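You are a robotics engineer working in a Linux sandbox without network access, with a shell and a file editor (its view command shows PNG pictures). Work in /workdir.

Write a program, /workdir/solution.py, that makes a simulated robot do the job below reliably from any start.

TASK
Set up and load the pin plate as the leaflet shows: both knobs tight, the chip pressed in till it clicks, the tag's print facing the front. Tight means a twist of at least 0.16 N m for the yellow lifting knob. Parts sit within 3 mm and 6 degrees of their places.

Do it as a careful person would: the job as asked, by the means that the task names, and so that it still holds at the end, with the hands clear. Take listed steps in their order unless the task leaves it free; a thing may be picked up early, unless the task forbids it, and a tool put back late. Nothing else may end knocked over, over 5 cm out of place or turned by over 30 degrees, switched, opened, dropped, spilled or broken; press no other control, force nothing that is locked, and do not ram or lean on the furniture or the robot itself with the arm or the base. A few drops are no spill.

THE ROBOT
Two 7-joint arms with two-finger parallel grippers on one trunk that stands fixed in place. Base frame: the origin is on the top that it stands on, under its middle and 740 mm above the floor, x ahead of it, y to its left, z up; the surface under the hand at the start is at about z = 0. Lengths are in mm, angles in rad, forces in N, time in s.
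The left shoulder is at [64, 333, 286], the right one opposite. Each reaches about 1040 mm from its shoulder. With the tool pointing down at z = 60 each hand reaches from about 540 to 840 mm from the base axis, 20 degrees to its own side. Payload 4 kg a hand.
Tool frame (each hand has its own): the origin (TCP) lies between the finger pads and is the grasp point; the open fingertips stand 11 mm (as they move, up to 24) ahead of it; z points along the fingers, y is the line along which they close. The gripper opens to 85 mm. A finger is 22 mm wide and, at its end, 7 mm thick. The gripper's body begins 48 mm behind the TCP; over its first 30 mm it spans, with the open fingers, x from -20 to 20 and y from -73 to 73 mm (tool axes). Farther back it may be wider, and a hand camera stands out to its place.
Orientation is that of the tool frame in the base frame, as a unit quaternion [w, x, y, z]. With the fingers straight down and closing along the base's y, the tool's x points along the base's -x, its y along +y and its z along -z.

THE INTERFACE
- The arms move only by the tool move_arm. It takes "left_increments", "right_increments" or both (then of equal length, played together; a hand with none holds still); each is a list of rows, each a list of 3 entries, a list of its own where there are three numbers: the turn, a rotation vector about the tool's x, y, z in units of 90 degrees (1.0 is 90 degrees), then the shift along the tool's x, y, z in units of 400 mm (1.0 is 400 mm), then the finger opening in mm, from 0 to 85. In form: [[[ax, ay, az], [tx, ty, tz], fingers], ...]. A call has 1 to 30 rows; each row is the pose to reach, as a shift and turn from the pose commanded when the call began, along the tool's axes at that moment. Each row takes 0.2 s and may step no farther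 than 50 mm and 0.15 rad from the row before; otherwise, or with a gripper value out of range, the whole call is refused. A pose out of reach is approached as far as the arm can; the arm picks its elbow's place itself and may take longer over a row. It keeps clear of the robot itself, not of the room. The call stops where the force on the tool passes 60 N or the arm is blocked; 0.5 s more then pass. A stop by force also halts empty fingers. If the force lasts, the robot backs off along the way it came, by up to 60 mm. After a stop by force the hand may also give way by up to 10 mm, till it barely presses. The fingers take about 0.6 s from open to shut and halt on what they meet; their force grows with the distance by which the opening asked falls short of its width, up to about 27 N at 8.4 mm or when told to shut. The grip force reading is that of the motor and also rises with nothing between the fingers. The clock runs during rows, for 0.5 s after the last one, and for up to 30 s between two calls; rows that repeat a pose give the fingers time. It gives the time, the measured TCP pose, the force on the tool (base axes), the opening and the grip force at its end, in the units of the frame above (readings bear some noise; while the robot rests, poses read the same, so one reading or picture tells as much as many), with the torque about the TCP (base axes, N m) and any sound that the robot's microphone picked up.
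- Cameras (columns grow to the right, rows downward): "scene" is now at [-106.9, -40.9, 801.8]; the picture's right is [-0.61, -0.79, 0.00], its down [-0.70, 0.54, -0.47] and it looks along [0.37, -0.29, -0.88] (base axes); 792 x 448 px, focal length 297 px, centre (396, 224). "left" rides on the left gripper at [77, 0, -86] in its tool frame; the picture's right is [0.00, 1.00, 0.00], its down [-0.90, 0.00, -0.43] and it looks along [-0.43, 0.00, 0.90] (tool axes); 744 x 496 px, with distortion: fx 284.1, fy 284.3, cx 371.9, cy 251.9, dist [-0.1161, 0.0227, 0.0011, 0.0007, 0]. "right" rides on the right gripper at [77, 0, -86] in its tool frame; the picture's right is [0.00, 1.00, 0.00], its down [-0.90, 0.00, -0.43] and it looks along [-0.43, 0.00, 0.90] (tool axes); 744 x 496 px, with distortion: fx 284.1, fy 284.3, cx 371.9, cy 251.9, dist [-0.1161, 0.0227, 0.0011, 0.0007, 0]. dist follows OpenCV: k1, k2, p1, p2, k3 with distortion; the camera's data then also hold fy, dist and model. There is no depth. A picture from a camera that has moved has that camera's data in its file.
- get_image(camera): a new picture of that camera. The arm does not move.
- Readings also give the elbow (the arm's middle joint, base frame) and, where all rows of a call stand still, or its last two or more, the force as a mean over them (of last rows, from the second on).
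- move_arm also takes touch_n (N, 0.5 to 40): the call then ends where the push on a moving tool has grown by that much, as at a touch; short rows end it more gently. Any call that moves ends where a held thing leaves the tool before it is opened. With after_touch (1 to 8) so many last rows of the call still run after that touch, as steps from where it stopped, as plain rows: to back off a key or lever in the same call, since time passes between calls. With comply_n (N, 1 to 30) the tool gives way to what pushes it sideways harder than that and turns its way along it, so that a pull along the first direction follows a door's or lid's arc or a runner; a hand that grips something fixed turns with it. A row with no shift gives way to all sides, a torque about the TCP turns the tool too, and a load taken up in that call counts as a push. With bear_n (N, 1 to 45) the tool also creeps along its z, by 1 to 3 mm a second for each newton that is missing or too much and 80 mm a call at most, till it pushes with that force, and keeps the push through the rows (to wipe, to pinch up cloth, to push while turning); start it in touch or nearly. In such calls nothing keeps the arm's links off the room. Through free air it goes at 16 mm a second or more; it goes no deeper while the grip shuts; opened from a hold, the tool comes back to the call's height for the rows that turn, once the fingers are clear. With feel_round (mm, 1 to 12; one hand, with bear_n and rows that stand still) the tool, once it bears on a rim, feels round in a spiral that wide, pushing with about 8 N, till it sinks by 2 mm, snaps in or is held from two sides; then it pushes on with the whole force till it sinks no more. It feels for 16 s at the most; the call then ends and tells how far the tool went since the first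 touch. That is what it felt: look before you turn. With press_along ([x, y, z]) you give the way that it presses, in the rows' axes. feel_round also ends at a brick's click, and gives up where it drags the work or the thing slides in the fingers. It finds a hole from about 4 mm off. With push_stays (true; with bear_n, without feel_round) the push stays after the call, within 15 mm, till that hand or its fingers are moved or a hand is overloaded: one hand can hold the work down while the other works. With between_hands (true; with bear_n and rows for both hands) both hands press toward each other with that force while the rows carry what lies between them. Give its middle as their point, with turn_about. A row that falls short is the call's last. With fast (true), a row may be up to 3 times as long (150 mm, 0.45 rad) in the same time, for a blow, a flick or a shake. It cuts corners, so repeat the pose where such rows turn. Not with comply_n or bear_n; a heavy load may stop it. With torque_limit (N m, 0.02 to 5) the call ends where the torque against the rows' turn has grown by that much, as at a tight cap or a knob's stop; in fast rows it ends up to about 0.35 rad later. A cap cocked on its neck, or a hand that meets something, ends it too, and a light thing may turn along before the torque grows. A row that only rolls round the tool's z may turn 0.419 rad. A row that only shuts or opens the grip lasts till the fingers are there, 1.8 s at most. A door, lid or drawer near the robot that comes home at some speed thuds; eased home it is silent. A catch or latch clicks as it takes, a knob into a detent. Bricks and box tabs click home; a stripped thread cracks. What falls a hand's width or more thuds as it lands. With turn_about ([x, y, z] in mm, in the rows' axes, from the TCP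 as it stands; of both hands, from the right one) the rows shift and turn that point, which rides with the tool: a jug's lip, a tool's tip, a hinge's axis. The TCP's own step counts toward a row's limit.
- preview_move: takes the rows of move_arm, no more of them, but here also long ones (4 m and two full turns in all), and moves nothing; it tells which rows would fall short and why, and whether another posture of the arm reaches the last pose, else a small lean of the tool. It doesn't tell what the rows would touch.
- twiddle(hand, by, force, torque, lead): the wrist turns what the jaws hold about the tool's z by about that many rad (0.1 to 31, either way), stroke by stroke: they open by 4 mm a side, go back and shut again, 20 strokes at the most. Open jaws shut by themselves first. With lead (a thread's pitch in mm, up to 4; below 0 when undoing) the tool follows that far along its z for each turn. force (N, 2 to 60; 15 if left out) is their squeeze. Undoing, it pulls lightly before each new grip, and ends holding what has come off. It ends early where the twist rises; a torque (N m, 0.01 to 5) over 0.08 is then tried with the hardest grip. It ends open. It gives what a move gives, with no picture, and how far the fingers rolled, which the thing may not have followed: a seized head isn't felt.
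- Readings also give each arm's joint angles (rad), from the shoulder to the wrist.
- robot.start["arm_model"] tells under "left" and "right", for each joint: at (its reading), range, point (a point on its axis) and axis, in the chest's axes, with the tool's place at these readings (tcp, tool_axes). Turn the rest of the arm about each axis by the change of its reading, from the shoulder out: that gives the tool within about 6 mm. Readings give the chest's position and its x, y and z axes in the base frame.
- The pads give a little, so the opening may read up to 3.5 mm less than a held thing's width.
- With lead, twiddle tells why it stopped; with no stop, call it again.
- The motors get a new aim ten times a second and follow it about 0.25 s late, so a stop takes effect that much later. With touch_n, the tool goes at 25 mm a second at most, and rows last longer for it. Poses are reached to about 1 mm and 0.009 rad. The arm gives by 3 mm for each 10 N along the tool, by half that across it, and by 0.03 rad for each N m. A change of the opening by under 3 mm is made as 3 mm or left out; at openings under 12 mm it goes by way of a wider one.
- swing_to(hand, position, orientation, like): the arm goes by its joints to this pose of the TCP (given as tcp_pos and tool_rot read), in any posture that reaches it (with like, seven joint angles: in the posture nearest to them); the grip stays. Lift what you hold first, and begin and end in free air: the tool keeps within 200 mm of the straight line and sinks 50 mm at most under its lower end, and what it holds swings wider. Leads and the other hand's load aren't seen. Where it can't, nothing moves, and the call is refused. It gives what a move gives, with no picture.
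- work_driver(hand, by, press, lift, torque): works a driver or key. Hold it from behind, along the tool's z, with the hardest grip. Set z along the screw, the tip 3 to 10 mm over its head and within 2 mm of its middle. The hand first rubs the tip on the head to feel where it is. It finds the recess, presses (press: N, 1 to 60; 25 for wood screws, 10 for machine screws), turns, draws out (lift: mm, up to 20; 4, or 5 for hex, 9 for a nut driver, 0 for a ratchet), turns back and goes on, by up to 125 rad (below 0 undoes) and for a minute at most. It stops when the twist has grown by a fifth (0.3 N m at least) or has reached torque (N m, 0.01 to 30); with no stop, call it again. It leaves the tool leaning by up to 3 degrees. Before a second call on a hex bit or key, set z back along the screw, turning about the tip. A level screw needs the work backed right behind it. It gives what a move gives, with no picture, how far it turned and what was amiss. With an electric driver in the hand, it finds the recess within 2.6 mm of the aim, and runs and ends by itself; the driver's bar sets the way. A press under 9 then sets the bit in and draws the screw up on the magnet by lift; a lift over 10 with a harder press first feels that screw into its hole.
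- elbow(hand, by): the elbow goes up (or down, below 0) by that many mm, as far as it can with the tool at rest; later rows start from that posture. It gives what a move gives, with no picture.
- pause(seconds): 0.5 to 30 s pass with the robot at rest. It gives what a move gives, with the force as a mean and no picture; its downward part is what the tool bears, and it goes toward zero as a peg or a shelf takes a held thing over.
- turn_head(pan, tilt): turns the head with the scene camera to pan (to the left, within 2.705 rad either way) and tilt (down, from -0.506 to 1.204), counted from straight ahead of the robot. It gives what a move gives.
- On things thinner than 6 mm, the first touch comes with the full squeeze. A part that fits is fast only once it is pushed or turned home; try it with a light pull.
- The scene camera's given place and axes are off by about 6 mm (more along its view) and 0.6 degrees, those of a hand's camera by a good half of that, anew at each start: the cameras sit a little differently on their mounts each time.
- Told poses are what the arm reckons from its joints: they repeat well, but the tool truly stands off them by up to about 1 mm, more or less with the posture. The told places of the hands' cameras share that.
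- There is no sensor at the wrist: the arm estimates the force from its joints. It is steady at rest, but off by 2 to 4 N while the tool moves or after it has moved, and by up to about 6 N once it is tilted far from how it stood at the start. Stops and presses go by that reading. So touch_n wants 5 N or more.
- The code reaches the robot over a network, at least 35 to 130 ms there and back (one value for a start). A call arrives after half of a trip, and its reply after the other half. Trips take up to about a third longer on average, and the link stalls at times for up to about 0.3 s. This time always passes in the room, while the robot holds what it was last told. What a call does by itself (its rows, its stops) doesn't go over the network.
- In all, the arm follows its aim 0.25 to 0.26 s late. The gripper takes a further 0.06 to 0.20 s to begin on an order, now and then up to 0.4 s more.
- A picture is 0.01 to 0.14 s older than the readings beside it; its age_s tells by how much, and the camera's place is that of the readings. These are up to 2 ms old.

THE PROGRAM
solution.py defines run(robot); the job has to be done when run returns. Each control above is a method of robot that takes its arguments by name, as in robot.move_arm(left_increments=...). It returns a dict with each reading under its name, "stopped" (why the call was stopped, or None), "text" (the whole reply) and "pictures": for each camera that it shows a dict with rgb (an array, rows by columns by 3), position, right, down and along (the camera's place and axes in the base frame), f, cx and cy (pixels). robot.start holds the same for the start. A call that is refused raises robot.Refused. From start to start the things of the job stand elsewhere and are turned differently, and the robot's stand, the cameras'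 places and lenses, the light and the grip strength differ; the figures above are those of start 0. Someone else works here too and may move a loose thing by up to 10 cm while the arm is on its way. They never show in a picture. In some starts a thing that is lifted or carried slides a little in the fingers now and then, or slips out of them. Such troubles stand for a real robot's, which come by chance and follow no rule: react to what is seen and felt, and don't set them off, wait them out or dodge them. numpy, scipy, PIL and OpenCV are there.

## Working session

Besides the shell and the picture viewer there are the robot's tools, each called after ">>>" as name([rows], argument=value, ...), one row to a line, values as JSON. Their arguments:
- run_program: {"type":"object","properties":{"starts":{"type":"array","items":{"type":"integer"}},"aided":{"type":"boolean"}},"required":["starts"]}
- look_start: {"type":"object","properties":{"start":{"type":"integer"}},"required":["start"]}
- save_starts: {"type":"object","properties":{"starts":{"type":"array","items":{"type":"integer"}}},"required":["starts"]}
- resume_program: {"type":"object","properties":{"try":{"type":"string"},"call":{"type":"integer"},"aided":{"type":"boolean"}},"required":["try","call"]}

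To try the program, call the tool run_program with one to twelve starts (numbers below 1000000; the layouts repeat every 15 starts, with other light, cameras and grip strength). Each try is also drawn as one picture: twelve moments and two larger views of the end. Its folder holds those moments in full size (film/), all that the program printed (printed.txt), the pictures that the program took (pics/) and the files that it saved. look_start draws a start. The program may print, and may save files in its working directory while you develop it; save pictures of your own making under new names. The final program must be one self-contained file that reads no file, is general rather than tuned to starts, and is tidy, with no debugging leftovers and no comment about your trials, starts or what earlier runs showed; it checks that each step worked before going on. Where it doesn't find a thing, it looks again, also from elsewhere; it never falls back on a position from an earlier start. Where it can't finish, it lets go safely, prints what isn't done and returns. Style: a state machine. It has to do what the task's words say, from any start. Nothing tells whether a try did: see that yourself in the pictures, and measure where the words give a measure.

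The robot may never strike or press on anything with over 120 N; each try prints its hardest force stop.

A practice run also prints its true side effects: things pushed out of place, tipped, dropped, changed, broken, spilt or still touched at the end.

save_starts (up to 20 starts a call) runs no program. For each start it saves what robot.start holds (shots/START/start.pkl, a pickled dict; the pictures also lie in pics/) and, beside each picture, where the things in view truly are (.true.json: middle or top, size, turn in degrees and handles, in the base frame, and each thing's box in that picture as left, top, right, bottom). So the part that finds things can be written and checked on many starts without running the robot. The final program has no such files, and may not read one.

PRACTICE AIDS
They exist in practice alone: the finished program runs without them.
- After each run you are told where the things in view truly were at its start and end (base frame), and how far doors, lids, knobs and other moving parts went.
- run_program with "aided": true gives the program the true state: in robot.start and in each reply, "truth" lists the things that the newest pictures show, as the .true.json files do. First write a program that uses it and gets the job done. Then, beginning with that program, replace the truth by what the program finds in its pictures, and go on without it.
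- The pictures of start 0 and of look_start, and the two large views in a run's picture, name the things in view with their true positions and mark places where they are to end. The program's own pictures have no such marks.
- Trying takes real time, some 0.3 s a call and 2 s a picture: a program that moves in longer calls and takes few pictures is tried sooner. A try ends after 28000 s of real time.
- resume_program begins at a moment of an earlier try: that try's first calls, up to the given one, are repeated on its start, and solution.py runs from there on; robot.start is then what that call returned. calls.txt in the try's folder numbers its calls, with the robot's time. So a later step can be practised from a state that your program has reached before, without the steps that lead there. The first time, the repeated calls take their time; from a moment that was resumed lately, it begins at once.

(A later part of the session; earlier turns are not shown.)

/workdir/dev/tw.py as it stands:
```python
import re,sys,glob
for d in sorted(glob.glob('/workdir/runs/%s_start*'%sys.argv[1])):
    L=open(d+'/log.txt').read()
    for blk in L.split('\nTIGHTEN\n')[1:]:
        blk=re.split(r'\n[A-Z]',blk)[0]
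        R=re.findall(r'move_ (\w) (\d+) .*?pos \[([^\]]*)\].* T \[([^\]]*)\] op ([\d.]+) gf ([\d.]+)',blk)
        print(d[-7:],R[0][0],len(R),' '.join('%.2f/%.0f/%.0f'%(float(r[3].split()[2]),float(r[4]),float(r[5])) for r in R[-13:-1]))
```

>>> run_program(starts=[82,83,84,85,86,87,88,89,90,91,92,95])

```text
start 82: the program ran to its end; ended at 1501 s after 824 calls; force stops 0; side effects: none; picture: runs/033_start82/film.png
truly, at the start (base frame, mm): nest pin middle [286.0, -668.0, 25.0], turned 90.0 degrees; nest pin middle [286.0, -632.0, 25.0], turned 90.0 degrees; nest pin middle [250.0, -668.0, 25.0], turned 90.0 degrees; nest pin middle [297.0, -197.0, 6.0], turned 177.0 degrees; nest pin middle [286.0, -112.0, 25.0], turned 90.0 degrees; nest pin middle [250.0, -148.0, 25.0], turned 90.0 degrees; nest pin middle [250.0, -632.0, 25.0], turned 90.0 degrees; nest pin middle [214.0, -668.0, 25.0], turned 90.0 degrees; nest pin middle [214.0, -632.0, 25.0], turned 90.0 degrees; nest pin middle [250.0, -112.0, 25.0], turned 90.0 degrees; nest pin middle [214.0, -148.0, 25.0], turned 90.0 degrees; nest pin middle [214.0, -112.0, 25.0], turned 90.0 degrees; brass billet middle [338.0, -772.0, 30.0], turned -149.0 degrees; aluminium billet middle [83.0, -237.0, 30.0], turned 19.0 degrees; aluminium billet middle [145.0, -812.0, 30.0], turned 19.0 degrees; brass billet middle [344.0, -230.0, 30.0], turned 98.0 degrees
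truly, at the end (base frame, mm): nest pin middle [257.0, -422.0, 29.0], turned 102.0 degrees; nest pin middle [275.0, -338.0, 29.0], turned 167.0 degrees; nest pin middle [257.0, -462.0, 29.0], turned 76.0 degrees; nest pin middle [131.0, -338.0, 29.0], turned 25.0 degrees; nest pin middle [166.0, -318.0, 29.0], turned 105.0 degrees; nest pin middle [166.0, -358.0, 29.0], turned 105.0 degrees; nest pin middle [223.0, -442.0, 29.0], turned 105.0 degrees; nest pin middle [183.0, -442.0, 29.0], turned 62.0 degrees; nest pin middle [139.0, -467.0, 29.0], turned 91.0 degrees; nest pin middle [140.0, -417.0, 29.0], turned 109.0 degrees; nest pin middle [232.0, -313.0, 29.0], turned 90.0 degrees; nest pin middle [232.0, -363.0, 29.0], turned 143.0 degrees; brass billet middle [248.0, -442.0, 50.0], turned -119.0 degrees; aluminium billet middle [247.0, -339.0, 50.0], turned 38.0 degrees; aluminium billet middle [155.0, -442.0, 50.0], turned -94.0 degrees; brass billet middle [153.0, -339.0, 50.0], turned 98.0 degrees
carry: the right arm did not arrive: stopped (right hand): the held thing left the tool; the commanded pose is now the measured one
lift: the left arm fell short: stopped in row 4 (left hand): the held thing left the tool; the commanded pose is now the measured one
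The pin plate is set up and loaded.

start 83: the program ran to its end; ended at 1220 s after 693 calls; force stops 0; side effects: none; picture: runs/033_start83/film.png
truly, at the start (base frame, mm): nest pin middle [286.0, -768.0, 25.0], turned 90.0 degrees; nest pin middle [286.0, -732.0, 25.0], turned 90.0 degrees; nest pin middle [250.0, -768.0, 25.0], turned 90.0 degrees; nest pin middle [286.0, -248.0, 25.0], turned 90.0 degrees; nest pin middle [286.0, -212.0, 25.0], turned 90.0 degrees; nest pin middle [250.0, -248.0, 25.0], turned 90.0 degrees; nest pin middle [250.0, -732.0, 25.0], turned 90.0 degrees; nest pin middle [214.0, -768.0, 25.0], turned 90.0 degrees; nest pin middle [214.0, -732.0, 25.0], turned 90.0 degrees; nest pin middle [250.0, -212.0, 25.0], turned 90.0 degrees; nest pin middle [214.0, -248.0, 25.0], turned 90.0 degrees; nest pin middle [214.0, -212.0, 25.0], turned 90.0 degrees; brass billet middle [175.0, -835.0, 30.0], turned -33.0 degrees; aluminium billet middle [152.0, -130.0, 30.0], turned -4.0 degrees; aluminium billet middle [113.0, -692.0, 30.0], turned 136.0 degrees; brass billet middle [53.0, -424.0, 30.0], turned -47.0 degrees
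truly, at the end (base frame, mm): nest pin middle [183.0, -542.0, 29.0], turned 45.0 degrees; nest pin middle [232.0, -413.0, 29.0], turned 150.0 degrees; nest pin middle [275.0, -438.0, 29.0], turned 91.0 degrees; nest pin middle [165.0, -418.0, 29.0], turned 120.0 degrees; nest pin middle [131.0, -438.0, 29.0], turned 88.0 degrees; nest pin middle [140.0, -567.0, 29.0], turned 0.0 degrees; nest pin middle [166.0, -458.0, 29.0], turned 151.0 degrees; nest pin middle [232.0, -463.0, 29.0], turned 76.0 degrees; nest pin middle [223.0, -542.0, 29.0], turned 30.0 degrees; nest pin middle [257.0, -562.0, 29.0], turned 0.0 degrees; nest pin middle [257.0, -522.0, 29.0], turned 15.0 degrees; brass billet middle [154.0, -438.0, 50.0], turned 57.0 degrees; aluminium billet middle [154.0, -540.0, 50.0], turned -93.0 degrees; aluminium billet middle [246.0, -437.0, 50.0], turned -163.0 degrees; brass billet middle [246.0, -541.0, 50.0], turned -91.0 degrees; green order tag middle [132.0, -612.0, 31.0], turned 90.0 degrees
The pin plate is set up and loaded.

start 84: the program ran to its end; ended at 1266 s after 704 calls; force stops 0; side effects: none; picture: runs/033_start84/film.png
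truly, at the start (base frame, mm): nest pin middle [286.0, -768.0, 25.0], turned 90.0 degrees; nest pin middle [272.0, -686.0, 6.0], turned 5.0 degrees; nest pin middle [286.0, -248.0, 25.0], turned 90.0 degrees; nest pin middle [286.0, -212.0, 25.0], turned 90.0 degrees; nest pin middle [250.0, -248.0, 25.0], turned 90.0 degrees; nest pin middle [250.0, -212.0, 25.0], turned 90.0 degrees; nest pin middle [214.0, -248.0, 25.0], turned 90.0 degrees; nest pin middle [214.0, -212.0, 25.0], turned 90.0 degrees; brass billet middle [126.0, -668.0, 30.0], turned -34.0 degrees; aluminium billet middle [179.0, -92.0, 30.0], turned -88.0 degrees; aluminium billet middle [51.0, -595.0, 30.0], turned -115.0 degrees; brass billet middle [85.0, -518.0, 30.0], turned -42.0 degrees; green order tag middle [170.0, -750.0, 27.0], turned 90.0 degrees; yellow lifting knob middle [67.0, -751.0, 15.0], turned 96.0 degrees; yellow lifting knob middle [94.0, -215.0, 15.0], turned 68.0 degrees; blue data chip middle [171.0, -230.0, 26.0], turned 88.0 degrees
truly, at the end (base frame, mm): nest pin middle [231.0, -413.0, 29.0], turned -134.0 degrees; nest pin middle [131.0, -438.0, 29.0], turned 116.0 degrees; nest pin middle [275.0, -438.0, 29.0], turned -165.0 degrees; nest pin middle [165.0, -418.0, 29.0], turned 105.0 degrees; nest pin middle [166.0, -458.0, 29.0], turned 45.0 degrees; nest pin middle [140.0, -567.0, 29.0], turned -2.0 degrees; nest pin middle [139.0, -517.0, 29.0], turned -180.0 degrees; nest pin middle [183.0, -542.0, 29.0], turned 154.0 degrees; nest pin middle [232.0, -463.0, 29.0], turned 105.0 degrees; nest pin middle [223.0, -542.0, 29.0], turned 30.0 degrees; nest pin middle [257.0, -562.0, 29.0], turned 30.0 degrees; brass billet middle [154.0, -439.0, 50.0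], turned -4.0 degrees; aluminium billet middle [153.0, -541.0, 50.0], turned -132.0 degrees; aluminium billet middle [245.0, -437.0, 50.0], turned -115.0 degrees; brass billet middle [245.0, -541.0, 50.0], turned -56.0 degrees; green order tag middle [132.0, -612.0, 31.0], turned 90.0 degrees
seat: the right arm fell short: stopped in row 11 (right hand): the held thing left the tool; the commanded pose is now the measured one
The pin plate is set up and loaded.

start 85: the program ran to its end; ended at 2023 s after 1035 calls; force stops 0; side effects: none; picture: runs/033_start85/film.png
truly, at the start (base frame, mm): nest pin middle [286.0, -668.0, 25.0], turned 90.0 degrees; nest pin middle [286.0, -632.0, 25.0], turned 90.0 degrees; nest pin middle [250.0, -668.0, 25.0], turned 90.0 degrees; nest pin middle [286.0, -148.0, 25.0], turned 90.0 degrees; nest pin middle [286.0, -112.0, 25.0], turned 90.0 degrees; nest pin middle [250.0, -148.0, 25.0], turned 90.0 degrees; nest pin middle [250.0, -632.0, 25.0], turned 90.0 degrees; nest pin middle [214.0, -668.0, 25.0], turned 90.0 degrees; nest pin middle [214.0, -632.0, 25.0], turned 90.0 degrees; nest pin middle [250.0, -112.0, 25.0], turned 90.0 degrees; nest pin middle [214.0, -148.0, 25.0], turned 90.0 degrees; nest pin middle [214.0, -112.0, 25.0], turned 90.0 degrees; brass billet middle [240.0, -770.0, 30.0], turned 57.0 degrees; aluminium billet middle [152.0, 74.0, 30.0], turned 45.0 degrees; aluminium billet middle [65.0, -418.0, 30.0], turned -79.0 degrees; brass billet middle [328.0, -21.0, 30.0], turned -21.0 degrees
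truly, at the end (base frame, mm): nest pin middle [165.0, -318.0, 29.0], turned 60.0 degrees; nest pin middle [131.0, -338.0, 29.0], turned 60.0 degrees; nest pin middle [139.0, -417.0, 29.0], turned 60.0 degrees; nest pin middle [232.0, -313.0, 29.0], turned 75.0 degrees; nest pin middle [232.0, -363.0, 29.0], turned 45.0 degrees; nest pin middle [223.0, -442.0, 29.0], turned 109.0 degrees; nest pin middle [165.0, -358.0, 29.0], turned 16.0 degrees; nest pin middle [183.0, -442.0, 29.0], turned 59.0 degrees; nest pin middle [139.0, -467.0, 29.0], turned 62.0 degrees; nest pin middle [257.0, -422.0, 29.0], turned 135.0 degrees; nest pin middle [275.0, -338.0, 29.0], turned 75.0 degrees; nest pin middle [257.0, -462.0, 29.0], turned 15.0 degrees; brass billet middle [246.0, -442.0, 50.0], turned 87.0 degrees; aluminium billet middle [246.0, -338.0, 50.0], turned 170.0 degrees; aluminium billet middle [155.0, -442.0, 50.0], turned 2.0 degrees; brass billet middle [154.0, -338.0, 50.0], turned -1.0 degrees
release: the pin did not stay where it was put
fetch: the brass billet is not where it was
carry: the right arm did not arrive: stopped (right hand): the held thing left the tool; the commanded pose is now the measured one
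fetch: the pin is not where it was
lift: the left arm fell short: stopped in row 4 (left hand): the held thing left the tool; the commanded pose is now the measured one
lift: the left arm fell short: stopped in row 4 (left hand): the held thing left the tool; the commanded pose is now the measured one
lift: the left arm fell short: stopped in row 4 (left hand): the held thing left the tool; the commanded pose is now the measured one
The pin plate is set up and loaded.

start 86: the program ran to its end; ended at 1234 s after 709 calls; force stops 0; side effects: none; picture: runs/033_start86/film.png
truly, at the start (base frame, mm): nest pin middle [286.0, -668.0, 25.0], turned 90.0 degrees; nest pin middle [286.0, -632.0, 25.0], turned 90.0 degrees; nest pin middle [250.0, -668.0, 25.0], turned 90.0 degrees; nest pin middle [286.0, -148.0, 25.0], turned 90.0 degrees; nest pin middle [286.0, -112.0, 25.0], turned 90.0 degrees; nest pin middle [250.0, -148.0, 25.0], turned 90.0 degrees; nest pin middle [250.0, -632.0, 25.0], turned 90.0 degrees; nest pin middle [214.0, -668.0, 25.0], turned 90.0 degrees; nest pin middle [214.0, -632.0, 25.0], turned 90.0 degrees; nest pin middle [250.0, -112.0, 25.0], turned 90.0 degrees; nest pin middle [214.0, -148.0, 25.0], turned 90.0 degrees; nest pin middle [214.0, -112.0, 25.0], turned 90.0 degrees; brass billet middle [161.0, -847.0, 30.0], turned 59.0 degrees; aluminium billet middle [298.0, 11.0, 30.0], turned 159.0 degrees; aluminium billet middle [61.0, -422.0, 30.0], turned 180.0 degrees; brass billet middle [332.0, -71.0, 30.0], turned 14.0 degrees
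truly, at the end (base frame, mm): nest pin middle [166.0, -319.0, 29.0], turned 93.0 degrees; nest pin middle [131.0, -338.0, 29.0], turned 58.0 degrees; nest pin middle [139.0, -417.0, 29.0], turned 60.0 degrees; nest pin middle [223.0, -442.0, 29.0], turned 90.0 degrees; nest pin middle [258.0, -422.0, 29.0], turned 119.0 degrees; nest pin middle [232.0, -313.0, 29.0], turned 90.0 degrees; nest pin middle [165.0, -358.0, 29.0], turned 17.0 degrees; nest pin middle [183.0, -442.0, 29.0], turned 62.0 degrees; nest pin middle [139.0, -467.0, 29.0], turned 59.0 degrees; nest pin middle [231.0, -363.0, 29.0], turned 135.0 degrees; nest pin middle [275.0, -338.0, 29.0], turned 105.0 degrees; nest pin middle [258.0, -462.0, 29.0], turned 15.0 degrees; brass billet middle [246.0, -442.0, 50.0], turned 104.0 degrees; aluminium billet middle [247.0, -339.0, 50.0], turned -171.0 degrees; aluminium billet middle [154.0, -440.0, 50.0], turned -165.0 degrees; brass billet middle [154.0, -339.0, 50.0], turned 14.0 degrees
The pin plate is set up and loaded.

start 87: the program ran to its end; ended at 1522 s after 840 calls; force stops 0; side effects: none; picture: runs/033_start87/film.png
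truly, at the start (base frame, mm): nest pin middle [286.0, -668.0, 25.0], turned 90.0 degrees; nest pin middle [286.0, -632.0, 25.0], turned 90.0 degrees; nest pin middle [250.0, -668.0, 25.0], turned 90.0 degrees; nest pin middle [286.0, -148.0, 25.0], turned 90.0 degrees; nest pin middle [286.0, -112.0, 25.0], turned 90.0 degrees; nest pin middle [250.0, -148.0, 25.0], turned 90.0 degrees; nest pin middle [250.0, -632.0, 25.0], turned 90.0 degrees; nest pin middle [214.0, -668.0, 25.0], turned 90.0 degrees; nest pin middle [214.0, -632.0, 25.0], turned 90.0 degrees; nest pin middle [250.0, -112.0, 25.0], turned 90.0 degrees; nest pin middle [214.0, -148.0, 25.0], turned 90.0 degrees; nest pin middle [214.0, -112.0, 25.0], turned 90.0 degrees; brass billet middle [313.0, -446.0, 30.0], turned 134.0 degrees; aluminium billet middle [19.0, -201.0, 30.0], turned 104.0 degrees; aluminium billet middle [111.0, -781.0, 30.0], turned 96.0 degrees; brass billet middle [90.0, 72.0, 30.0], turned -115.0 degrees
truly, at the end (base frame, mm): nest pin middle [166.0, -319.0, 29.0], turned 60.0 degrees; nest pin middle [131.0, -338.0, 29.0], turned 60.0 degrees; nest pin middle [140.0, -417.0, 29.0], turned 60.0 degrees; nest pin middle [275.0, -338.0, 29.0], turned 105.0 degrees; nest pin middle [223.0, -442.0, 29.0], turned 90.0 degrees; nest pin middle [232.0, -313.0, 29.0], turned 90.0 degrees; nest pin middle [166.0, -358.0, 29.0], turned 1.0 degrees; nest pin middle [183.0, -442.0, 29.0], turned 60.0 degrees; nest pin middle [139.0, -467.0, 29.0], turned 57.0 degrees; nest pin middle [231.0, -363.0, 29.0], turned 133.0 degrees; nest pin middle [258.0, -462.0, 29.0], turned 45.0 degrees; brass billet middle [154.0, -339.0, 50.0], turned 75.0 degrees; aluminium billet middle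 [154.0, -443.0, 50.0], turned 149.0 degrees; aluminium billet middle [245.0, -339.0, 50.0], turned -159.0 degrees; brass billet middle [245.0, -443.0, 50.0], turned 81.0 degrees; green order tag middle [132.0, -512.0, 31.0], turned 90.0 degrees
carry: the right arm did not arrive: stopped (right hand): the held thing left the tool; the commanded pose is now the measured one
The pin plate is set up and loaded.

start 88: the program ran to its end; ended at 1487 s after 795 calls; force stops 0; side effects: none; picture: runs/033_start88/film.png
truly, at the start (base frame, mm): nest pin middle [286.0, -668.0, 25.0], turned 90.0 degrees; nest pin middle [286.0, -632.0, 25.0], turned 90.0 degrees; nest pin middle [250.0, -668.0, 25.0], turned 90.0 degrees; nest pin middle [286.0, -148.0, 25.0], turned 90.0 degrees; nest pin middle [286.0, -112.0, 25.0], turned 90.0 degrees; nest pin middle [250.0, -148.0, 25.0], turned 90.0 degrees; nest pin middle [250.0, -632.0, 25.0], turned 90.0 degrees; nest pin middle [214.0, -668.0, 25.0], turned 90.0 degrees; nest pin middle [214.0, -632.0, 25.0], turned 90.0 degrees; nest pin middle [250.0, -112.0, 25.0], turned 90.0 degrees; nest pin middle [214.0, -148.0, 25.0], turned 90.0 degrees; nest pin middle [214.0, -112.0, 25.0], turned 90.0 degrees; brass billet middle [344.0, -493.0, 30.0], turned 9.0 degrees; aluminium billet middle [253.0, -5.0, 30.0], turned -113.0 degrees; aluminium billet middle [257.0, -781.0, 30.0], turned -120.0 degrees; brass billet middle [160.0, 38.0, 30.0], turned 20.0 degrees
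truly, at the end (base frame, mm): nest pin middle [166.0, -318.0, 29.0], turned 108.0 degrees; nest pin middle [131.0, -338.0, 29.0], turned 60.0 degrees; nest pin middle [275.0, -338.0, 29.0], turned 151.0 degrees; nest pin middle [165.0, -358.0, 29.0], turned 105.0 degrees; nest pin middle [139.0, -417.0, 29.0], turned 105.0 degrees; nest pin middle [232.0, -313.0, 29.0], turned 90.0 degrees; nest pin middle [140.0, -467.0, 29.0], turned 138.0 degrees; nest pin middle [223.0, -442.0, 29.0], turned 90.0 degrees; nest pin middle [183.0, -442.0, 29.0], turned 125.0 degrees; nest pin middle [231.0, -363.0, 29.0], turned 137.0 degrees; nest pin middle [258.0, -462.0, 29.0], turned 15.0 degrees; nest pin middle [258.0, -422.0, 29.0], turned 13.0 degrees; brass billet middle [246.0, -441.0, 50.0], turned 9.0 degrees; aluminium billet middle [246.0, -339.0, 50.0], turned -85.0 degrees; aluminium billet middle [155.0, -441.0, 50.0], turned -45.0 degrees; brass billet middle [153.0, -340.0, 50.0], turned 65.0 degrees
carry: the right arm did not arrive: stopped (right hand): the held thing left the tool; the commanded pose is now the measured one
carry: the right arm did not arrive: stopped (right hand): the held thing left the tool; the commanded pose is now the measured one
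The pin plate is set up and loaded.

start 89: the program ran to its end; ended at 1297 s after 731 calls; force stops 0; side effects: none; picture: runs/033_start89/film.png
truly, at the start (base frame, mm): nest pin middle [286.0, -668.0, 25.0], turned 90.0 degrees; nest pin middle [286.0, -632.0, 25.0], turned 90.0 degrees; nest pin middle [250.0, -668.0, 25.0], turned 90.0 degrees; nest pin middle [286.0, -148.0, 25.0], turned 90.0 degrees; nest pin middle [286.0, -112.0, 25.0], turned 90.0 degrees; nest pin middle [250.0, -148.0, 25.0], turned 90.0 degrees; nest pin middle [250.0, -632.0, 25.0], turned 90.0 degrees; nest pin middle [214.0, -668.0, 25.0], turned 90.0 degrees; nest pin middle [214.0, -632.0, 25.0], turned 90.0 degrees; nest pin middle [250.0, -112.0, 25.0], turned 90.0 degrees; nest pin middle [214.0, -148.0, 25.0], turned 90.0 degrees; nest pin middle [214.0, -112.0, 25.0], turned 90.0 degrees; brass billet middle [113.0, -749.0, 30.0], turned 77.0 degrees; aluminium billet middle [355.0, -196.0, 30.0], turned 8.0 degrees; aluminium billet middle [83.0, -565.0, 30.0], turned 160.0 degrees; brass billet middle [126.0, 37.0, 30.0], turned 121.0 degrees
truly, at the end (base frame, mm): nest pin middle [140.0, -467.0, 29.0], turned 30.0 degrees; nest pin middle [131.0, -338.0, 29.0], turned 60.0 degrees; nest pin middle [257.0, -422.0, 29.0], turned 105.0 degrees; nest pin middle [165.0, -358.0, 29.0], turned 60.0 degrees; nest pin middle [140.0, -417.0, 29.0], turned 107.0 degrees; nest pin middle [165.0, -318.0, 29.0], turned 105.0 degrees; nest pin middle [275.0, -338.0, 29.0], turned 165.0 degrees; nest pin middle [257.0, -462.0, 29.0], turned 75.0 degrees; nest pin middle [223.0, -442.0, 29.0], turned 105.0 degrees; nest pin middle [183.0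, -442.0, 29.0], turned 137.0 degrees; nest pin middle [231.0, -313.0, 29.0], turned 91.0 degrees; nest pin middle [231.0, -363.0, 29.0], turned 45.0 degrees; brass billet middle [247.0, -442.0, 50.0], turned 122.0 degrees; aluminium billet middle [246.0, -337.0, 50.0], turned 8.0 degrees; aluminium billet middle [154.0, -441.0, 50.0], turned 176.0 degrees; brass billet middle [154.0, -338.0, 50.0], turned 177.0 degrees
lift: the right arm fell short: stopped in row 3 (right hand): the held thing left the tool; the commanded pose is now the measured one
The pin plate is set up and loaded.

start 90: the program ran to its end; ended at 1375 s after 773 calls; force stops 0; side effects: none; picture: runs/033_start90/film.png
truly, at the start (base frame, mm): nest pin middle [286.0, -668.0, 25.0], turned 90.0 degrees; nest pin middle [286.0, -632.0, 25.0], turned 90.0 degrees; nest pin middle [250.0, -668.0, 25.0], turned 90.0 degrees; nest pin middle [286.0, -148.0, 25.0], turned 90.0 degrees; nest pin middle [286.0, -112.0, 25.0], turned 90.0 degrees; nest pin middle [250.0, -148.0, 25.0], turned 90.0 degrees; nest pin middle [250.0, -632.0, 25.0], turned 90.0 degrees; nest pin middle [214.0, -668.0, 25.0], turned 90.0 degrees; nest pin middle [214.0, -632.0, 25.0], turned 90.0 degrees; nest pin middle [250.0, -112.0, 25.0], turned 90.0 degrees; nest pin middle [214.0, -148.0, 25.0], turned 90.0 degrees; nest pin middle [214.0, -112.0, 25.0], turned 90.0 degrees; brass billet middle [343.0, -739.0, 30.0], turned 109.0 degrees; aluminium billet middle [286.0, 40.0, 30.0], turned -28.0 degrees; aluminium billet middle [-38.0, -703.0, 30.0], turned 36.0 degrees; brass billet middle [344.0, -316.0, 30.0], turned 36.0 degrees
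truly, at the end (base frame, mm): nest pin middle [165.0, -318.0, 29.0], turned 90.0 degrees; nest pin middle [131.0, -338.0, 29.0], turned 57.0 degrees; nest pin middle [139.0, -417.0, 29.0], turned 60.0 degrees; nest pin middle [275.0, -338.0, 29.0], turned 105.0 degrees; nest pin middle [223.0, -442.0, 29.0], turned 90.0 degrees; nest pin middle [232.0, -313.0, 29.0], turned 90.0 degrees; nest pin middle [165.0, -358.0, 29.0], turned 16.0 degrees; nest pin middle [182.0, -442.0, 29.0], turned 62.0 degrees; nest pin middle [140.0, -467.0, 29.0], turned 61.0 degrees; nest pin middle [232.0, -363.0, 29.0], turned 135.0 degrees; nest pin middle [258.0, -422.0, 29.0], turned 90.0 degrees; nest pin middle [257.0, -462.0, 29.0], turned 18.0 degrees; brass billet middle [246.0, -441.0, 50.0], turned 139.0 degrees; aluminium billet middle [246.0, -339.0, 50.0], turned 3.0 degrees; aluminium billet middle [154.0, -442.0, 50.0], turned 81.0 degrees; brass billet middle [153.0, -339.0, 50.0], turned 6.0 degrees
The pin plate is set up and loaded.

start 91: the program ran to its end; ended at 1641 s after 847 calls; force stops 0; side effects: none; picture: runs/033_start91/film.png
truly, at the start (base frame, mm): nest pin middle [286.0, -718.0, 25.0], turned 90.0 degrees; nest pin middle [286.0, -682.0, 25.0], turned 90.0 degrees; nest pin middle [250.0, -718.0, 25.0], turned 90.0 degrees; nest pin middle [286.0, -198.0, 25.0], turned 90.0 degrees; nest pin middle [286.0, -162.0, 25.0], turned 90.0 degrees; nest pin middle [250.0, -198.0, 25.0], turned 90.0 degrees; nest pin middle [250.0, -682.0, 25.0], turned 90.0 degrees; nest pin middle [214.0, -718.0, 25.0], turned 90.0 degrees; nest pin middle [214.0, -682.0, 25.0], turned 90.0 degrees; nest pin middle [250.0, -162.0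, 25.0], turned 90.0 degrees; nest pin middle [214.0, -198.0, 25.0], turned 90.0 degrees; nest pin middle [214.0, -162.0, 25.0], turned 90.0 degrees; brass billet middle [196.0, -832.0, 30.0], turned 118.0 degrees; aluminium billet middle [357.0, -253.0, 30.0], turned -47.0 degrees; aluminium billet middle [1.0, -846.0, 30.0], turned -70.0 degrees; brass billet middle [44.0, -413.0, 30.0], turned 44.0 degrees
truly, at the end (base frame, mm): nest pin middle [165.0, -369.0, 29.0], turned 75.0 degrees; nest pin middle [131.0, -388.0, 29.0], turned 30.0 degrees; nest pin middle [139.0, -467.0, 29.0], turned 30.0 degrees; nest pin middle [258.0, -472.0, 29.0], turned 30.0 degrees; nest pin middle [257.0, -512.0, 29.0], turned -15.0 degrees; nest pin middle [231.0, -413.0, 29.0], turned 134.0 degrees; nest pin middle [165.0, -408.0, 29.0], turned 15.0 degrees; nest pin middle [139.0, -517.0, 29.0], turned 75.0 degrees; nest pin middle [182.0, -492.0, 29.0], turned 104.0 degrees; nest pin middle [223.0, -492.0, 29.0], turned 45.0 degrees; nest pin middle [232.0, -363.0, 29.0], turned 105.0 degrees; nest pin middle [274.0, -388.0, 29.0], turned 150.0 degrees; brass billet middle [153.0, -388.0, 50.0], turned -66.0 degrees; aluminium billet middle [154.0, -493.0, 50.0], turned 147.0 degrees; aluminium billet middle [246.0, -390.0, 50.0], turned 80.0 degrees; brass billet middle [247.0, -491.0, 50.0], turned 28.0 degrees
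carry: the right arm did not arrive: stopped (right hand): the held thing left the tool; the commanded pose is now the measured one
fetch: the brass billet is not where it was
lift: the right arm fell short: stopped in row 4 (right hand): the held thing left the tool; the commanded pose is now the measured one
The pin plate is set up and loaded.

start 92: the program ran to its end; ended at 1330 s after 752 calls; force stops 0; side effects: none; picture: runs/033_start92/film.png
truly, at the start (base frame, mm): nest pin middle [286.0, -668.0, 25.0], turned 90.0 degrees; nest pin middle [286.0, -632.0, 25.0], turned 90.0 degrees; nest pin middle [250.0, -668.0, 25.0], turned 90.0 degrees; nest pin middle [286.0, -148.0, 25.0], turned 90.0 degrees; nest pin middle [286.0, -112.0, 25.0], turned 90.0 degrees; nest pin middle [250.0, -148.0, 25.0], turned 90.0 degrees; nest pin middle [250.0, -632.0, 25.0], turned 90.0 degrees; nest pin middle [214.0, -668.0, 25.0], turned 90.0 degrees; nest pin middle [207.0, -594.0, 6.0], turned 5.0 degrees; nest pin middle [250.0, -112.0, 25.0], turned 90.0 degrees; nest pin middle [214.0, -148.0, 25.0], turned 90.0 degrees; nest pin middle [214.0, -112.0, 25.0], turned 90.0 degrees; brass billet middle [47.0, -774.0, 30.0], turned 32.0 degrees; aluminium billet middle [31.0, -107.0, 30.0], turned 83.0 degrees; aluminium billet middle [317.0, -537.0, 30.0], turned 56.0 degrees; brass billet middle [110.0, -203.0, 30.0], turned 72.0 degrees
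truly, at the end (base frame, mm): nest pin middle [140.0, -467.0, 29.0], turned 32.0 degrees; nest pin middle [140.0, -417.0, 29.0], turned 30.0 degrees; nest pin middle [274.0, -338.0, 29.0], turned 150.0 degrees; nest pin middle [231.0, -363.0, 29.0], turned 70.0 degrees; nest pin middle [232.0, -313.0, 29.0], turned 90.0 degrees; nest pin middle [223.0, -442.0, 29.0], turned 120.0 degrees; nest pin middle [183.0, -442.0, 29.0], turned 60.0 degrees; nest pin middle [131.0, -338.0, 29.0], turned 48.0 degrees; nest pin middle [257.0, -462.0, 29.0], turned 3.0 degrees; nest pin middle [166.0, -319.0, 29.0], turned 90.0 degrees; nest pin middle [166.0, -358.0, 29.0], turned 120.0 degrees; brass billet middle [246.0, -442.0, 50.0], turned 91.0 degrees; aluminium billet middle [247.0, -340.0, 50.0], turned 173.0 degrees; aluminium billet middle [153.0, -442.0, 50.0], turned 86.0 degrees; brass billet middle [153.0, -340.0, 50.0], turned 103.0 degrees; green order tag middle [132.0, -512.0, 31.0], turned 90.0 degrees
lift: the left arm fell short: stopped in row 3 (left hand): the held thing left the tool; the commanded pose is now the measured one
The pin plate is set up and loaded.

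start 95: the program ran to its end; ended at 1491 s after 793 calls; force stops 0; side effects: none; picture: runs/033_start95/film.png
truly, at the start (base frame, mm): nest pin middle [294.0, -715.0, 6.0], turned 1.0 degrees; nest pin middle [286.0, -632.0, 25.0], turned 90.0 degrees; nest pin middle [250.0, -668.0, 25.0], turned 90.0 degrees; nest pin middle [286.0, -148.0, 25.0], turned 90.0 degrees; nest pin middle [286.0, -112.0, 25.0], turned 90.0 degrees; nest pin middle [250.0, -148.0, 25.0], turned 90.0 degrees; nest pin middle [250.0, -632.0, 25.0], turned 90.0 degrees; nest pin middle [214.0, -668.0, 25.0], turned 90.0 degrees; nest pin middle [214.0, -632.0, 25.0], turned 90.0 degrees; nest pin middle [250.0, -112.0, 25.0], turned 90.0 degrees; nest pin middle [214.0, -148.0, 25.0], turned 90.0 degrees; nest pin middle [214.0, -112.0, 25.0], turned 90.0 degrees; brass billet middle [157.0, -776.0, 30.0], turned 41.0 degrees; aluminium billet middle [340.0, -293.0, 30.0], turned -179.0 degrees; aluminium billet middle [8.0, -784.0, 30.0], turned 142.0 degrees; brass billet middle [142.0, 13.0, 30.0], turned 45.0 degrees
truly, at the end (base frame, mm): nest pin middle [131.0, -338.0, 29.0], turned -81.0 degrees; nest pin middle [166.0, -319.0, 29.0], turned 93.0 degrees; nest pin middle [139.0, -417.0, 29.0], turned 47.0 degrees; nest pin middle [275.0, -338.0, 29.0], turned 105.0 degrees; nest pin middle [223.0, -442.0, 29.0], turned 90.0 degrees; nest pin middle [231.0, -313.0, 29.0], turned 90.0 degrees; nest pin middle [165.0, -358.0, 29.0], turned 16.0 degrees; nest pin middle [139.0, -467.0, 29.0], turned 119.0 degrees; nest pin middle [182.0, -442.0, 29.0], turned 60.0 degrees; nest pin middle [232.0, -363.0, 29.0], turned 135.0 degrees; nest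 pin middle [257.0, -423.0, 29.0], turned 90.0 degrees; nest pin middle [257.0, -462.0, 29.0], turned 105.0 degrees; brass billet middle [246.0, -442.0, 50.0], turned 92.0 degrees; aluminium billet middle [153.0, -443.0, 50.0], turned -179.0 degrees; aluminium billet middle [246.0, -337.0, 50.0], turned -99.0 degrees; brass billet middle [154.0, -338.0, 50.0], turned 90.0 degrees
carry: the right arm did not arrive: stopped (right hand): the held thing left the tool; the commanded pose is now the measured one
carry: the right arm did not arrive: stopped (right hand): the held thing left the tool; the commanded pose is now the measured one
The pin plate is set up and loaded.
```

```bash
cd /workdir; OPENBLAS_NUM_THREADS=1 timeout 570 python3 dev/verify.py 033
```

```text
033_start82 twist ['0.46', '0.60'] snaps 1 over home (knob,knob,chip) -0.2 -0.9 0.8 print contrast 0.92 stops []
033_start83 twist ['0.18', '0.37'] snaps 1 over home (knob,knob,chip) -0.2 -1.1 0.1 print contrast 0.91 stops []
033_start84 twist ['0.31', '0.41'] snaps 1 over home (knob,knob,chip) -1.0 -0.9 0.2 print contrast 0.92 stops []
033_start85 twist ['0.55', '0.38'] snaps 1 over home (knob,knob,chip) -0.3 -1.1 0.1 print contrast 0.91 stops []
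033_start86 twist ['0.31', '0.31'] snaps 1 over home (knob,knob,chip) -0.1 -0.9 0.8 print contrast 0.93 stops []
033_start87 twist ['0.58', '0.85'] snaps 1 over home (knob,knob,chip) -0.1 -0.7 0.7 print contrast 0.90 stops []
033_start88 twist ['0.45', '0.64'] snaps 1 over home (knob,knob,chip) -0.1 -0.2 0.7 print contrast 0.91 stops []
033_start89 twist ['0.62', '0.35'] snaps 1 over home (knob,knob,chip) -0.0 -0.9 0.7 print contrast 0.91 stops []
033_start90 twist ['0.41', '0.62'] snaps 1 over home (knob,knob,chip) -0.8 -0.9 0.9 print contrast 0.92 stops []
033_start91 twist ['0.58', '0.37'] snaps 1 over home (knob,knob,chip) -0.2 -1.0 0.7 print contrast 0.90 stops []
033_start92 twist ['0.93', '0.38'] snaps 1 over home (knob,knob,chip) -0.9 -0.8 0.8 print contrast 0.93 stops []
033_start95 twist ['0.42', '0.77'] snaps 1 over home (knob,knob,chip) -0.0 -0.2 0.6 print contrast 0.91 stops []
```

View /workdir/pics/v.png

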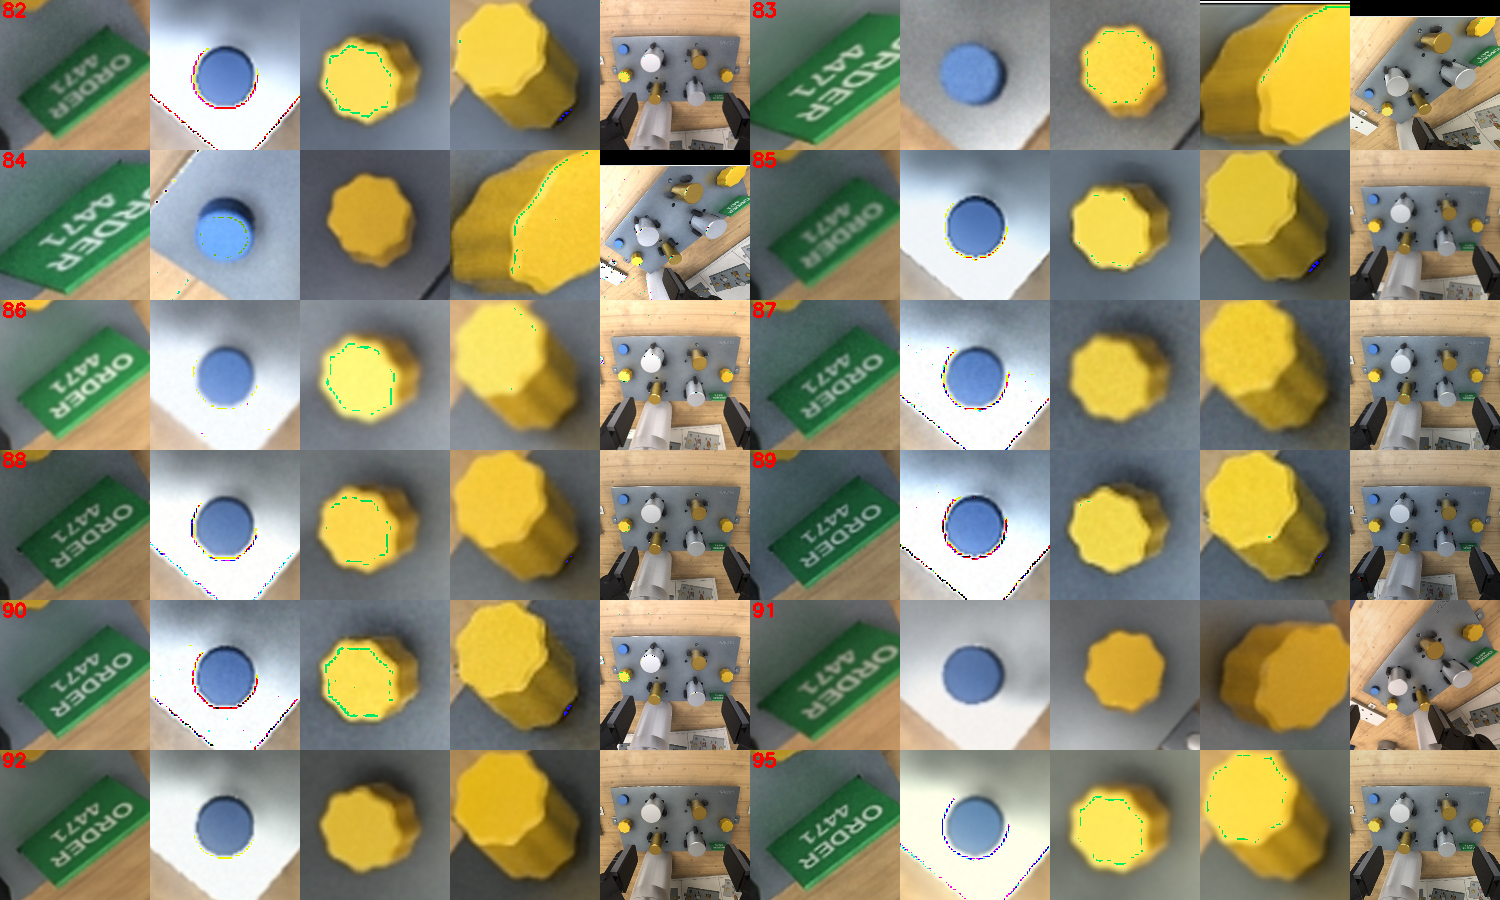

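```bash
cd /workdir; python3 dev/tw.py 033 | cut -c1-220; grep -E "^(FETCH|PRINT|DRAG|SURVEY|PRESS|TIGHT)" runs/033_start85/log.txt | cut -c1-150
```

```text
start82 l 86 0.04/30/29 0.02/30/29 0.03/30/28 0.01/30/18 0.22/30/17 -0.16/41/0 -0.03/41/0 -0.09/30/29 0.35/30/29 0.46/30/29 -0.10/42/0 -0.11/42/0
start82 r 86 -0.14/30/29 -0.13/30/29 -0.16/30/29 -0.16/30/17 -0.09/30/16 -0.23/41/0 -0.02/41/0 0.02/30/29 0.50/30/29 0.60/30/29 0.08/42/0 0.05/42/0
start83 r 93 -0.08/30/42 0.07/30/42 0.10/30/42 -0.11/30/22 0.09/29/16 -0.09/42/0 -0.22/42/0 -0.28/29/42 0.05/29/41 0.18/29/42 -0.31/41/0 -0.16/41/0
start83 l 87 -0.02/30/42 0.03/30/42 0.03/30/22 -0.04/29/20 -0.04/42/0 -0.17/42/0 -0.15/29/42 0.16/29/42 0.22/29/42 0.37/29/42 -0.15/41/0 -0.16/41/0
start84 l 94 0.40/30/26 0.51/30/25 0.36/29/25 0.27/29/26 0.14/30/19 0.03/42/0 -0.08/42/0 -0.05/30/26 0.30/30/25 0.31/30/25 -0.02/41/0 -0.13/41/0
start84 r 86 -0.11/30/26 -0.09/30/26 0.02/30/26 0.01/30/26 0.27/30/26 -0.06/42/0 -0.04/42/0 -0.06/30/25 0.41/30/26 0.41/30/26 -0.06/41/0 -0.08/41/0
start85 l 86 -0.01/30/26 -0.06/30/26 -0.03/30/25 -0.03/30/26 0.58/30/26 0.00/42/0 -0.02/42/0 0.02/30/26 0.50/30/26 0.55/30/26 0.07/42/0 -0.09/42/0
start85 r 86 0.08/30/26 0.15/30/26 0.17/30/26 0.19/30/26 0.40/30/25 0.04/41/0 0.05/41/0 -0.02/30/26 0.38/30/26 0.35/30/25 -0.15/41/0 -0.12/41/0
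start86 l 89 -0.08/29/26 0.11/30/17 -0.02/41/0 -0.20/41/0 -0.17/30/26 0.00/30/26 0.06/30/26 0.11/30/26 0.25/29/25 0.31/29/26 -0.08/41/0 -0.06/41/0
start86 r 97 0.17/29/26 0.18/29/26 0.16/29/26 0.29/30/26 -0.07/42/0 0.00/42/0 -0.07/30/26 0.18/30/26 0.31/30/26 0.30/30/25 -0.01/41/0 -0.01/41/0
start87 l 86 0.07/29/45 0.07/29/45 0.09/29/44 0.07/29/20 0.13/30/16 -0.02/42/0 0.09/42/0 0.03/30/45 0.52/30/45 0.58/30/45 0.03/41/0 0.03/41/0
start87 r 87 -0.01/30/44 -0.03/30/45 0.01/30/45 0.03/30/19 0.29/30/17 -0.05/42/0 0.04/42/0 0.00/30/45 0.42/30/45 0.85/30/45 0.14/41/0 -0.05/41/0
start88 l 86 0.01/30/27 -0.01/30/27 0.01/30/27 0.00/30/16 0.30/30/16 0.00/41/0 0.03/41/0 0.06/30/27 0.45/30/27 0.40/30/27 -0.07/41/0 0.13/41/0
start88 r 87 0.05/30/26 0.01/30/27 0.01/30/17 0.32/30/15 0.08/42/0 0.05/42/0 0.19/30/27 0.50/30/27 0.64/30/27 0.62/30/26 0.11/42/0 0.04/42/0
start89 l 86 0.18/30/35 0.13/30/35 0.17/30/35 0.11/30/22 0.33/30/21 0.12/41/0 0.15/41/0 0.16/30/34 0.62/30/34 0.56/30/35 0.02/42/0 -0.09/42/0
start89 r 96 0.29/30/35 0.24/30/35 0.18/30/35 0.06/30/21 0.21/30/20 -0.04/41/0 -0.02/41/0 0.00/30/35 0.35/30/35 0.34/30/35 -0.02/42/0 -0.08/42/0
start90 l 86 -0.12/30/32 -0.08/30/32 -0.11/30/31 -0.08/30/19 0.15/30/18 0.03/41/0 -0.03/41/0 -0.03/30/32 0.36/30/32 0.41/30/32 -0.01/42/0 -0.05/42/0
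start90 r 86 0.12/30/32 0.07/30/32 0.13/30/31 0.07/30/20 0.34/30/17 0.07/41/0 0.03/41/0 0.08/30/32 0.49/30/32 0.62/30/32 -0.02/41/0 -0.03/41/0
start91 r 85 0.01/41/0 0.04/30/40 0.05/30/40 0.02/30/40 0.01/30/21 0.29/30/22 0.09/41/0 0.09/41/0 0.08/30/39 0.58/30/40 0.07/42/0 0.08/42/0
start91 l 85 -0.16/41/0 -0.15/30/39 -0.21/30/40 -0.17/30/40 -0.20/30/21 0.30/30/22 0.02/41/0 -0.06/41/0 -0.15/30/40 0.37/30/40 -0.13/42/0 -0.20/42/0
start92 l 86 -0.02/30/44 0.00/30/44 0.00/30/43 -0.03/30/23 0.34/30/19 0.00/41/0 0.00/41/0 0.07/30/44 0.53/30/44 0.93/30/44 -0.01/42/0 -0.02/42/0
start92 r 85 0.03/41/0 0.09/30/44 0.00/30/44 -0.19/30/44 -0.15/30/23 0.16/30/18 -0.13/41/0 -0.30/41/0 -0.14/30/44 0.38/30/43 -0.14/42/0 -0.05/42/0
start95 l 86 -0.09/30/36 -0.02/30/37 0.03/30/37 -0.03/30/19 0.17/30/18 0.01/41/0 -0.22/41/0 -0.14/30/37 0.33/30/36 0.42/30/36 0.00/42/0 -0.09/42/0
start95 r 86 0.00/30/37 -0.07/30/37 -0.05/30/37 -0.08/30/19 0.35/30/18 0.11/41/0 0.17/41/0 0.16/30/37 0.63/30/36 0.77/30/37 0.09/42/0 0.05/42/0
SURVEY
FETCH pin [ 286.7 -631.7   24.9]->[ 132.  -337.7   28.9] right c4.9 open24 pick(l56 h-150) place(l56 h-180) foot[-24.  -0.  37.]
FETCH pin [ 286.8 -667.7   24.9]->[ 166.  -318.    28.9] right c2.4 open24 pick(l56 h-150) place(l56 h-180) foot[-24.  -0.  32.]
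FETCH pin [ 250.7 -631.7   24.9]->[ 166.1 -357.3   28.9] right c2.6 open24 pick(l56 h-135) place(l56 h150) foot[-24.  -0.  32.]
FETCH pin [ 250.8 -667.7   24.9]->[ 140.4 -416.8   28.9] right c2.0 open24 pick(l45 h-165) place(l45 h165) foot[-22.  -0.  35.]
FETCH pin [ 214.7 -631.7   24.9]->[ 140.4 -466.5   28.9] right c2.2 open24 pick(l45 h-150) place(l45 h-180) foot[-22.  -0.  35.]
FETCH pin [ 214.8 -667.7   24.9]->[ 183.4 -441.7   28.9] right c1.6 open24 pick(l34 h-165) place(l34 h165) foot[-19.  -0.  37.]
PRINT release: the pin did not stay where it was put
SURVEY
FETCH pin [ 286.7 -147.7   24.9]->[ 232.3 -312.8   28.9] left c0.8 open24 pick(l0 h-45) place(l0 h-60) foot[ 0. -0. 39.]
FETCH pin [ 286.7 -111.7   24.9]->[ 232.4 -362.5   28.9] left c1.5 open24 pick(l11 h-30) place(l11 h-75) foot[-7. -0. 40.]
FETCH pin [ 250.7 -147.7   24.9]->[ 224.  -441.7   28.9] left c3.1 open24 pick(l22 h-120) place(l22 h-105) foot[-14.  -0.  39.]
FETCH pin [ 214.7 -147.7   24.9]->[ 275.4 -337.7   28.9] left c1.5 open24 pick(l0 h-75) place(l0 h-90) foot[ 0. -0. 39.]
FETCH pin [ 250.7 -111.7   24.9]->[ 258.1 -422.    28.9] left c2.4 open24 pick(l22 h-165) place(l22 h-120) foot[-14.  -0.  39.]
FETCH pin [ 214.7 -111.7   24.9]->[ 258.1 -461.3   28.9] right c2.4 open24 pick(l-11 h15) place(l-11 h-60) foot[ 7. -0. 40.]
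SURVEY
FETCH knob [ 136.2 -214.1   14.9]->[ 200.7 -259.7   34.9] left c1.6 open41 pick(l0 h90) place(l0 h75) foot[ 0. -0. 27.]
TIGHTEN
FETCH tag [ 170.8 -649.7   26.9]->[ 132.7 -511.7   30.9] right c1.6 open15 pick(l-22 h-90) place(l-22 h-90) foot[14. -0. 40.]
FETCH chip [ 172.5 -129.8   25.9]->[ 266.7 -261.7   22.4] left c1.7 open36 pick(l0 h135) place(l0 h135) foot[-2. -0. 35.]
FETCH knob [  45.6 -615.9   14.9]->[ 200.7 -519.7   34.9] right c2.6 open41 pick(l0 h-90) place(l0 h-30) foot[ 0. -0. 27.]
TIGHTEN
SURVEY
FETCH brass billet [328.6 -22.1  29.9]->[ 154.7 -337.7   49.9] left c2.9 open44 pick(l-22 h15) place(l-22 h30) foot[20. -0. 55.]
PRINT fetch: the brass billet is not where it was
SURVEY
FETCH brass billet [346.1  73.4  29.9]->[ 154.7 -337.7   49.9] left c3.0 open44 pick(l-22 h0) place(l-22 h15) foot[20. -0. 55.]
FETCH aluminium billet [  66.3 -417.3   29.9]->[ 154.7 -441.7   49.9] right c3.2 open56 pick(l-45 h-90) place(l-45 h-60) foot[35. -0. 45.]
PRINT carry: the right arm did not arrive: stopped (right hand): the held thing left the tool; the commanded pose is now the measured one
SURVEY
FETCH aluminium billet [ 160.2 -452.2   41.9]L->[ 278.  -198.    29.9] RELAY right c7.0 open56 pick(l-34 h-63) place(l56 h135) foot[-49.  -0.  45.]
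FETCH pin [ 139.2 -469.2   30.5]->[ 140.4 -466.5   28.9] right c4.1 open24 pick(l22 h71) place(l22 h75) foot[-14.  -0.  39.]
PRINT fetch: the pin is not where it was
SURVEY
FETCH aluminium billet [ 279.2 -197.3   29.9]->[ 154.7 -441.7   49.9] left c2.7 open56 pick(l22 h-90) place(l22 h-120) foot[-22.  -0.  53.]
PRINT lift: the left arm fell short: stopped in row 4 (left hand): the held thing left the tool; the commanded pose is now the measured one
SURVEY
FETCH aluminium billet [ 271.6 -196.1   29.9]->[ 154.7 -441.7   49.9] left c2.7 open56 pick(l22 h-45) place(l22 h-120) foot[-22.  -0.  53.]
FETCH aluminium billet [152.7  73.1  29.9]->[ 246.7 -337.7   49.9] left c2.8 open56 pick(l22 h180) place(l22 h-120) foot[-22.  -0.  53.]
PRINT lift: the left arm fell short: stopped in row 4 (left hand): the held thing left the tool; the commanded pose is now the measured one
SURVEY
FETCH aluminium billet [152.6  75.3  29.9]->[ 246.7 -337.7   49.9] left c2.5 open56 pick(l-11 h-30) place(l-11 h60) foot[13. -0. 55.]
PRINT lift: the left arm fell short: stopped in row 4 (left hand): the held thing left the tool; the commanded pose is now the measured one
SURVEY
FETCH aluminium billet [155.7  80.4  29.9]->[ 246.7 -337.7   49.9] left c2.6 open56 pick(l-11 h-60) place(l-11 h60) foot[13. -0. 55.]
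FETCH brass billet [ 240.6 -770.3   29.9]->[ 246.7 -441.7   49.9] right c2.3 open44 pick(l-11 h-90) place(l-11 h-60) foot[10. -0. 57.]
SURVEY
PRINT The pin plate is set up and loaded.
```

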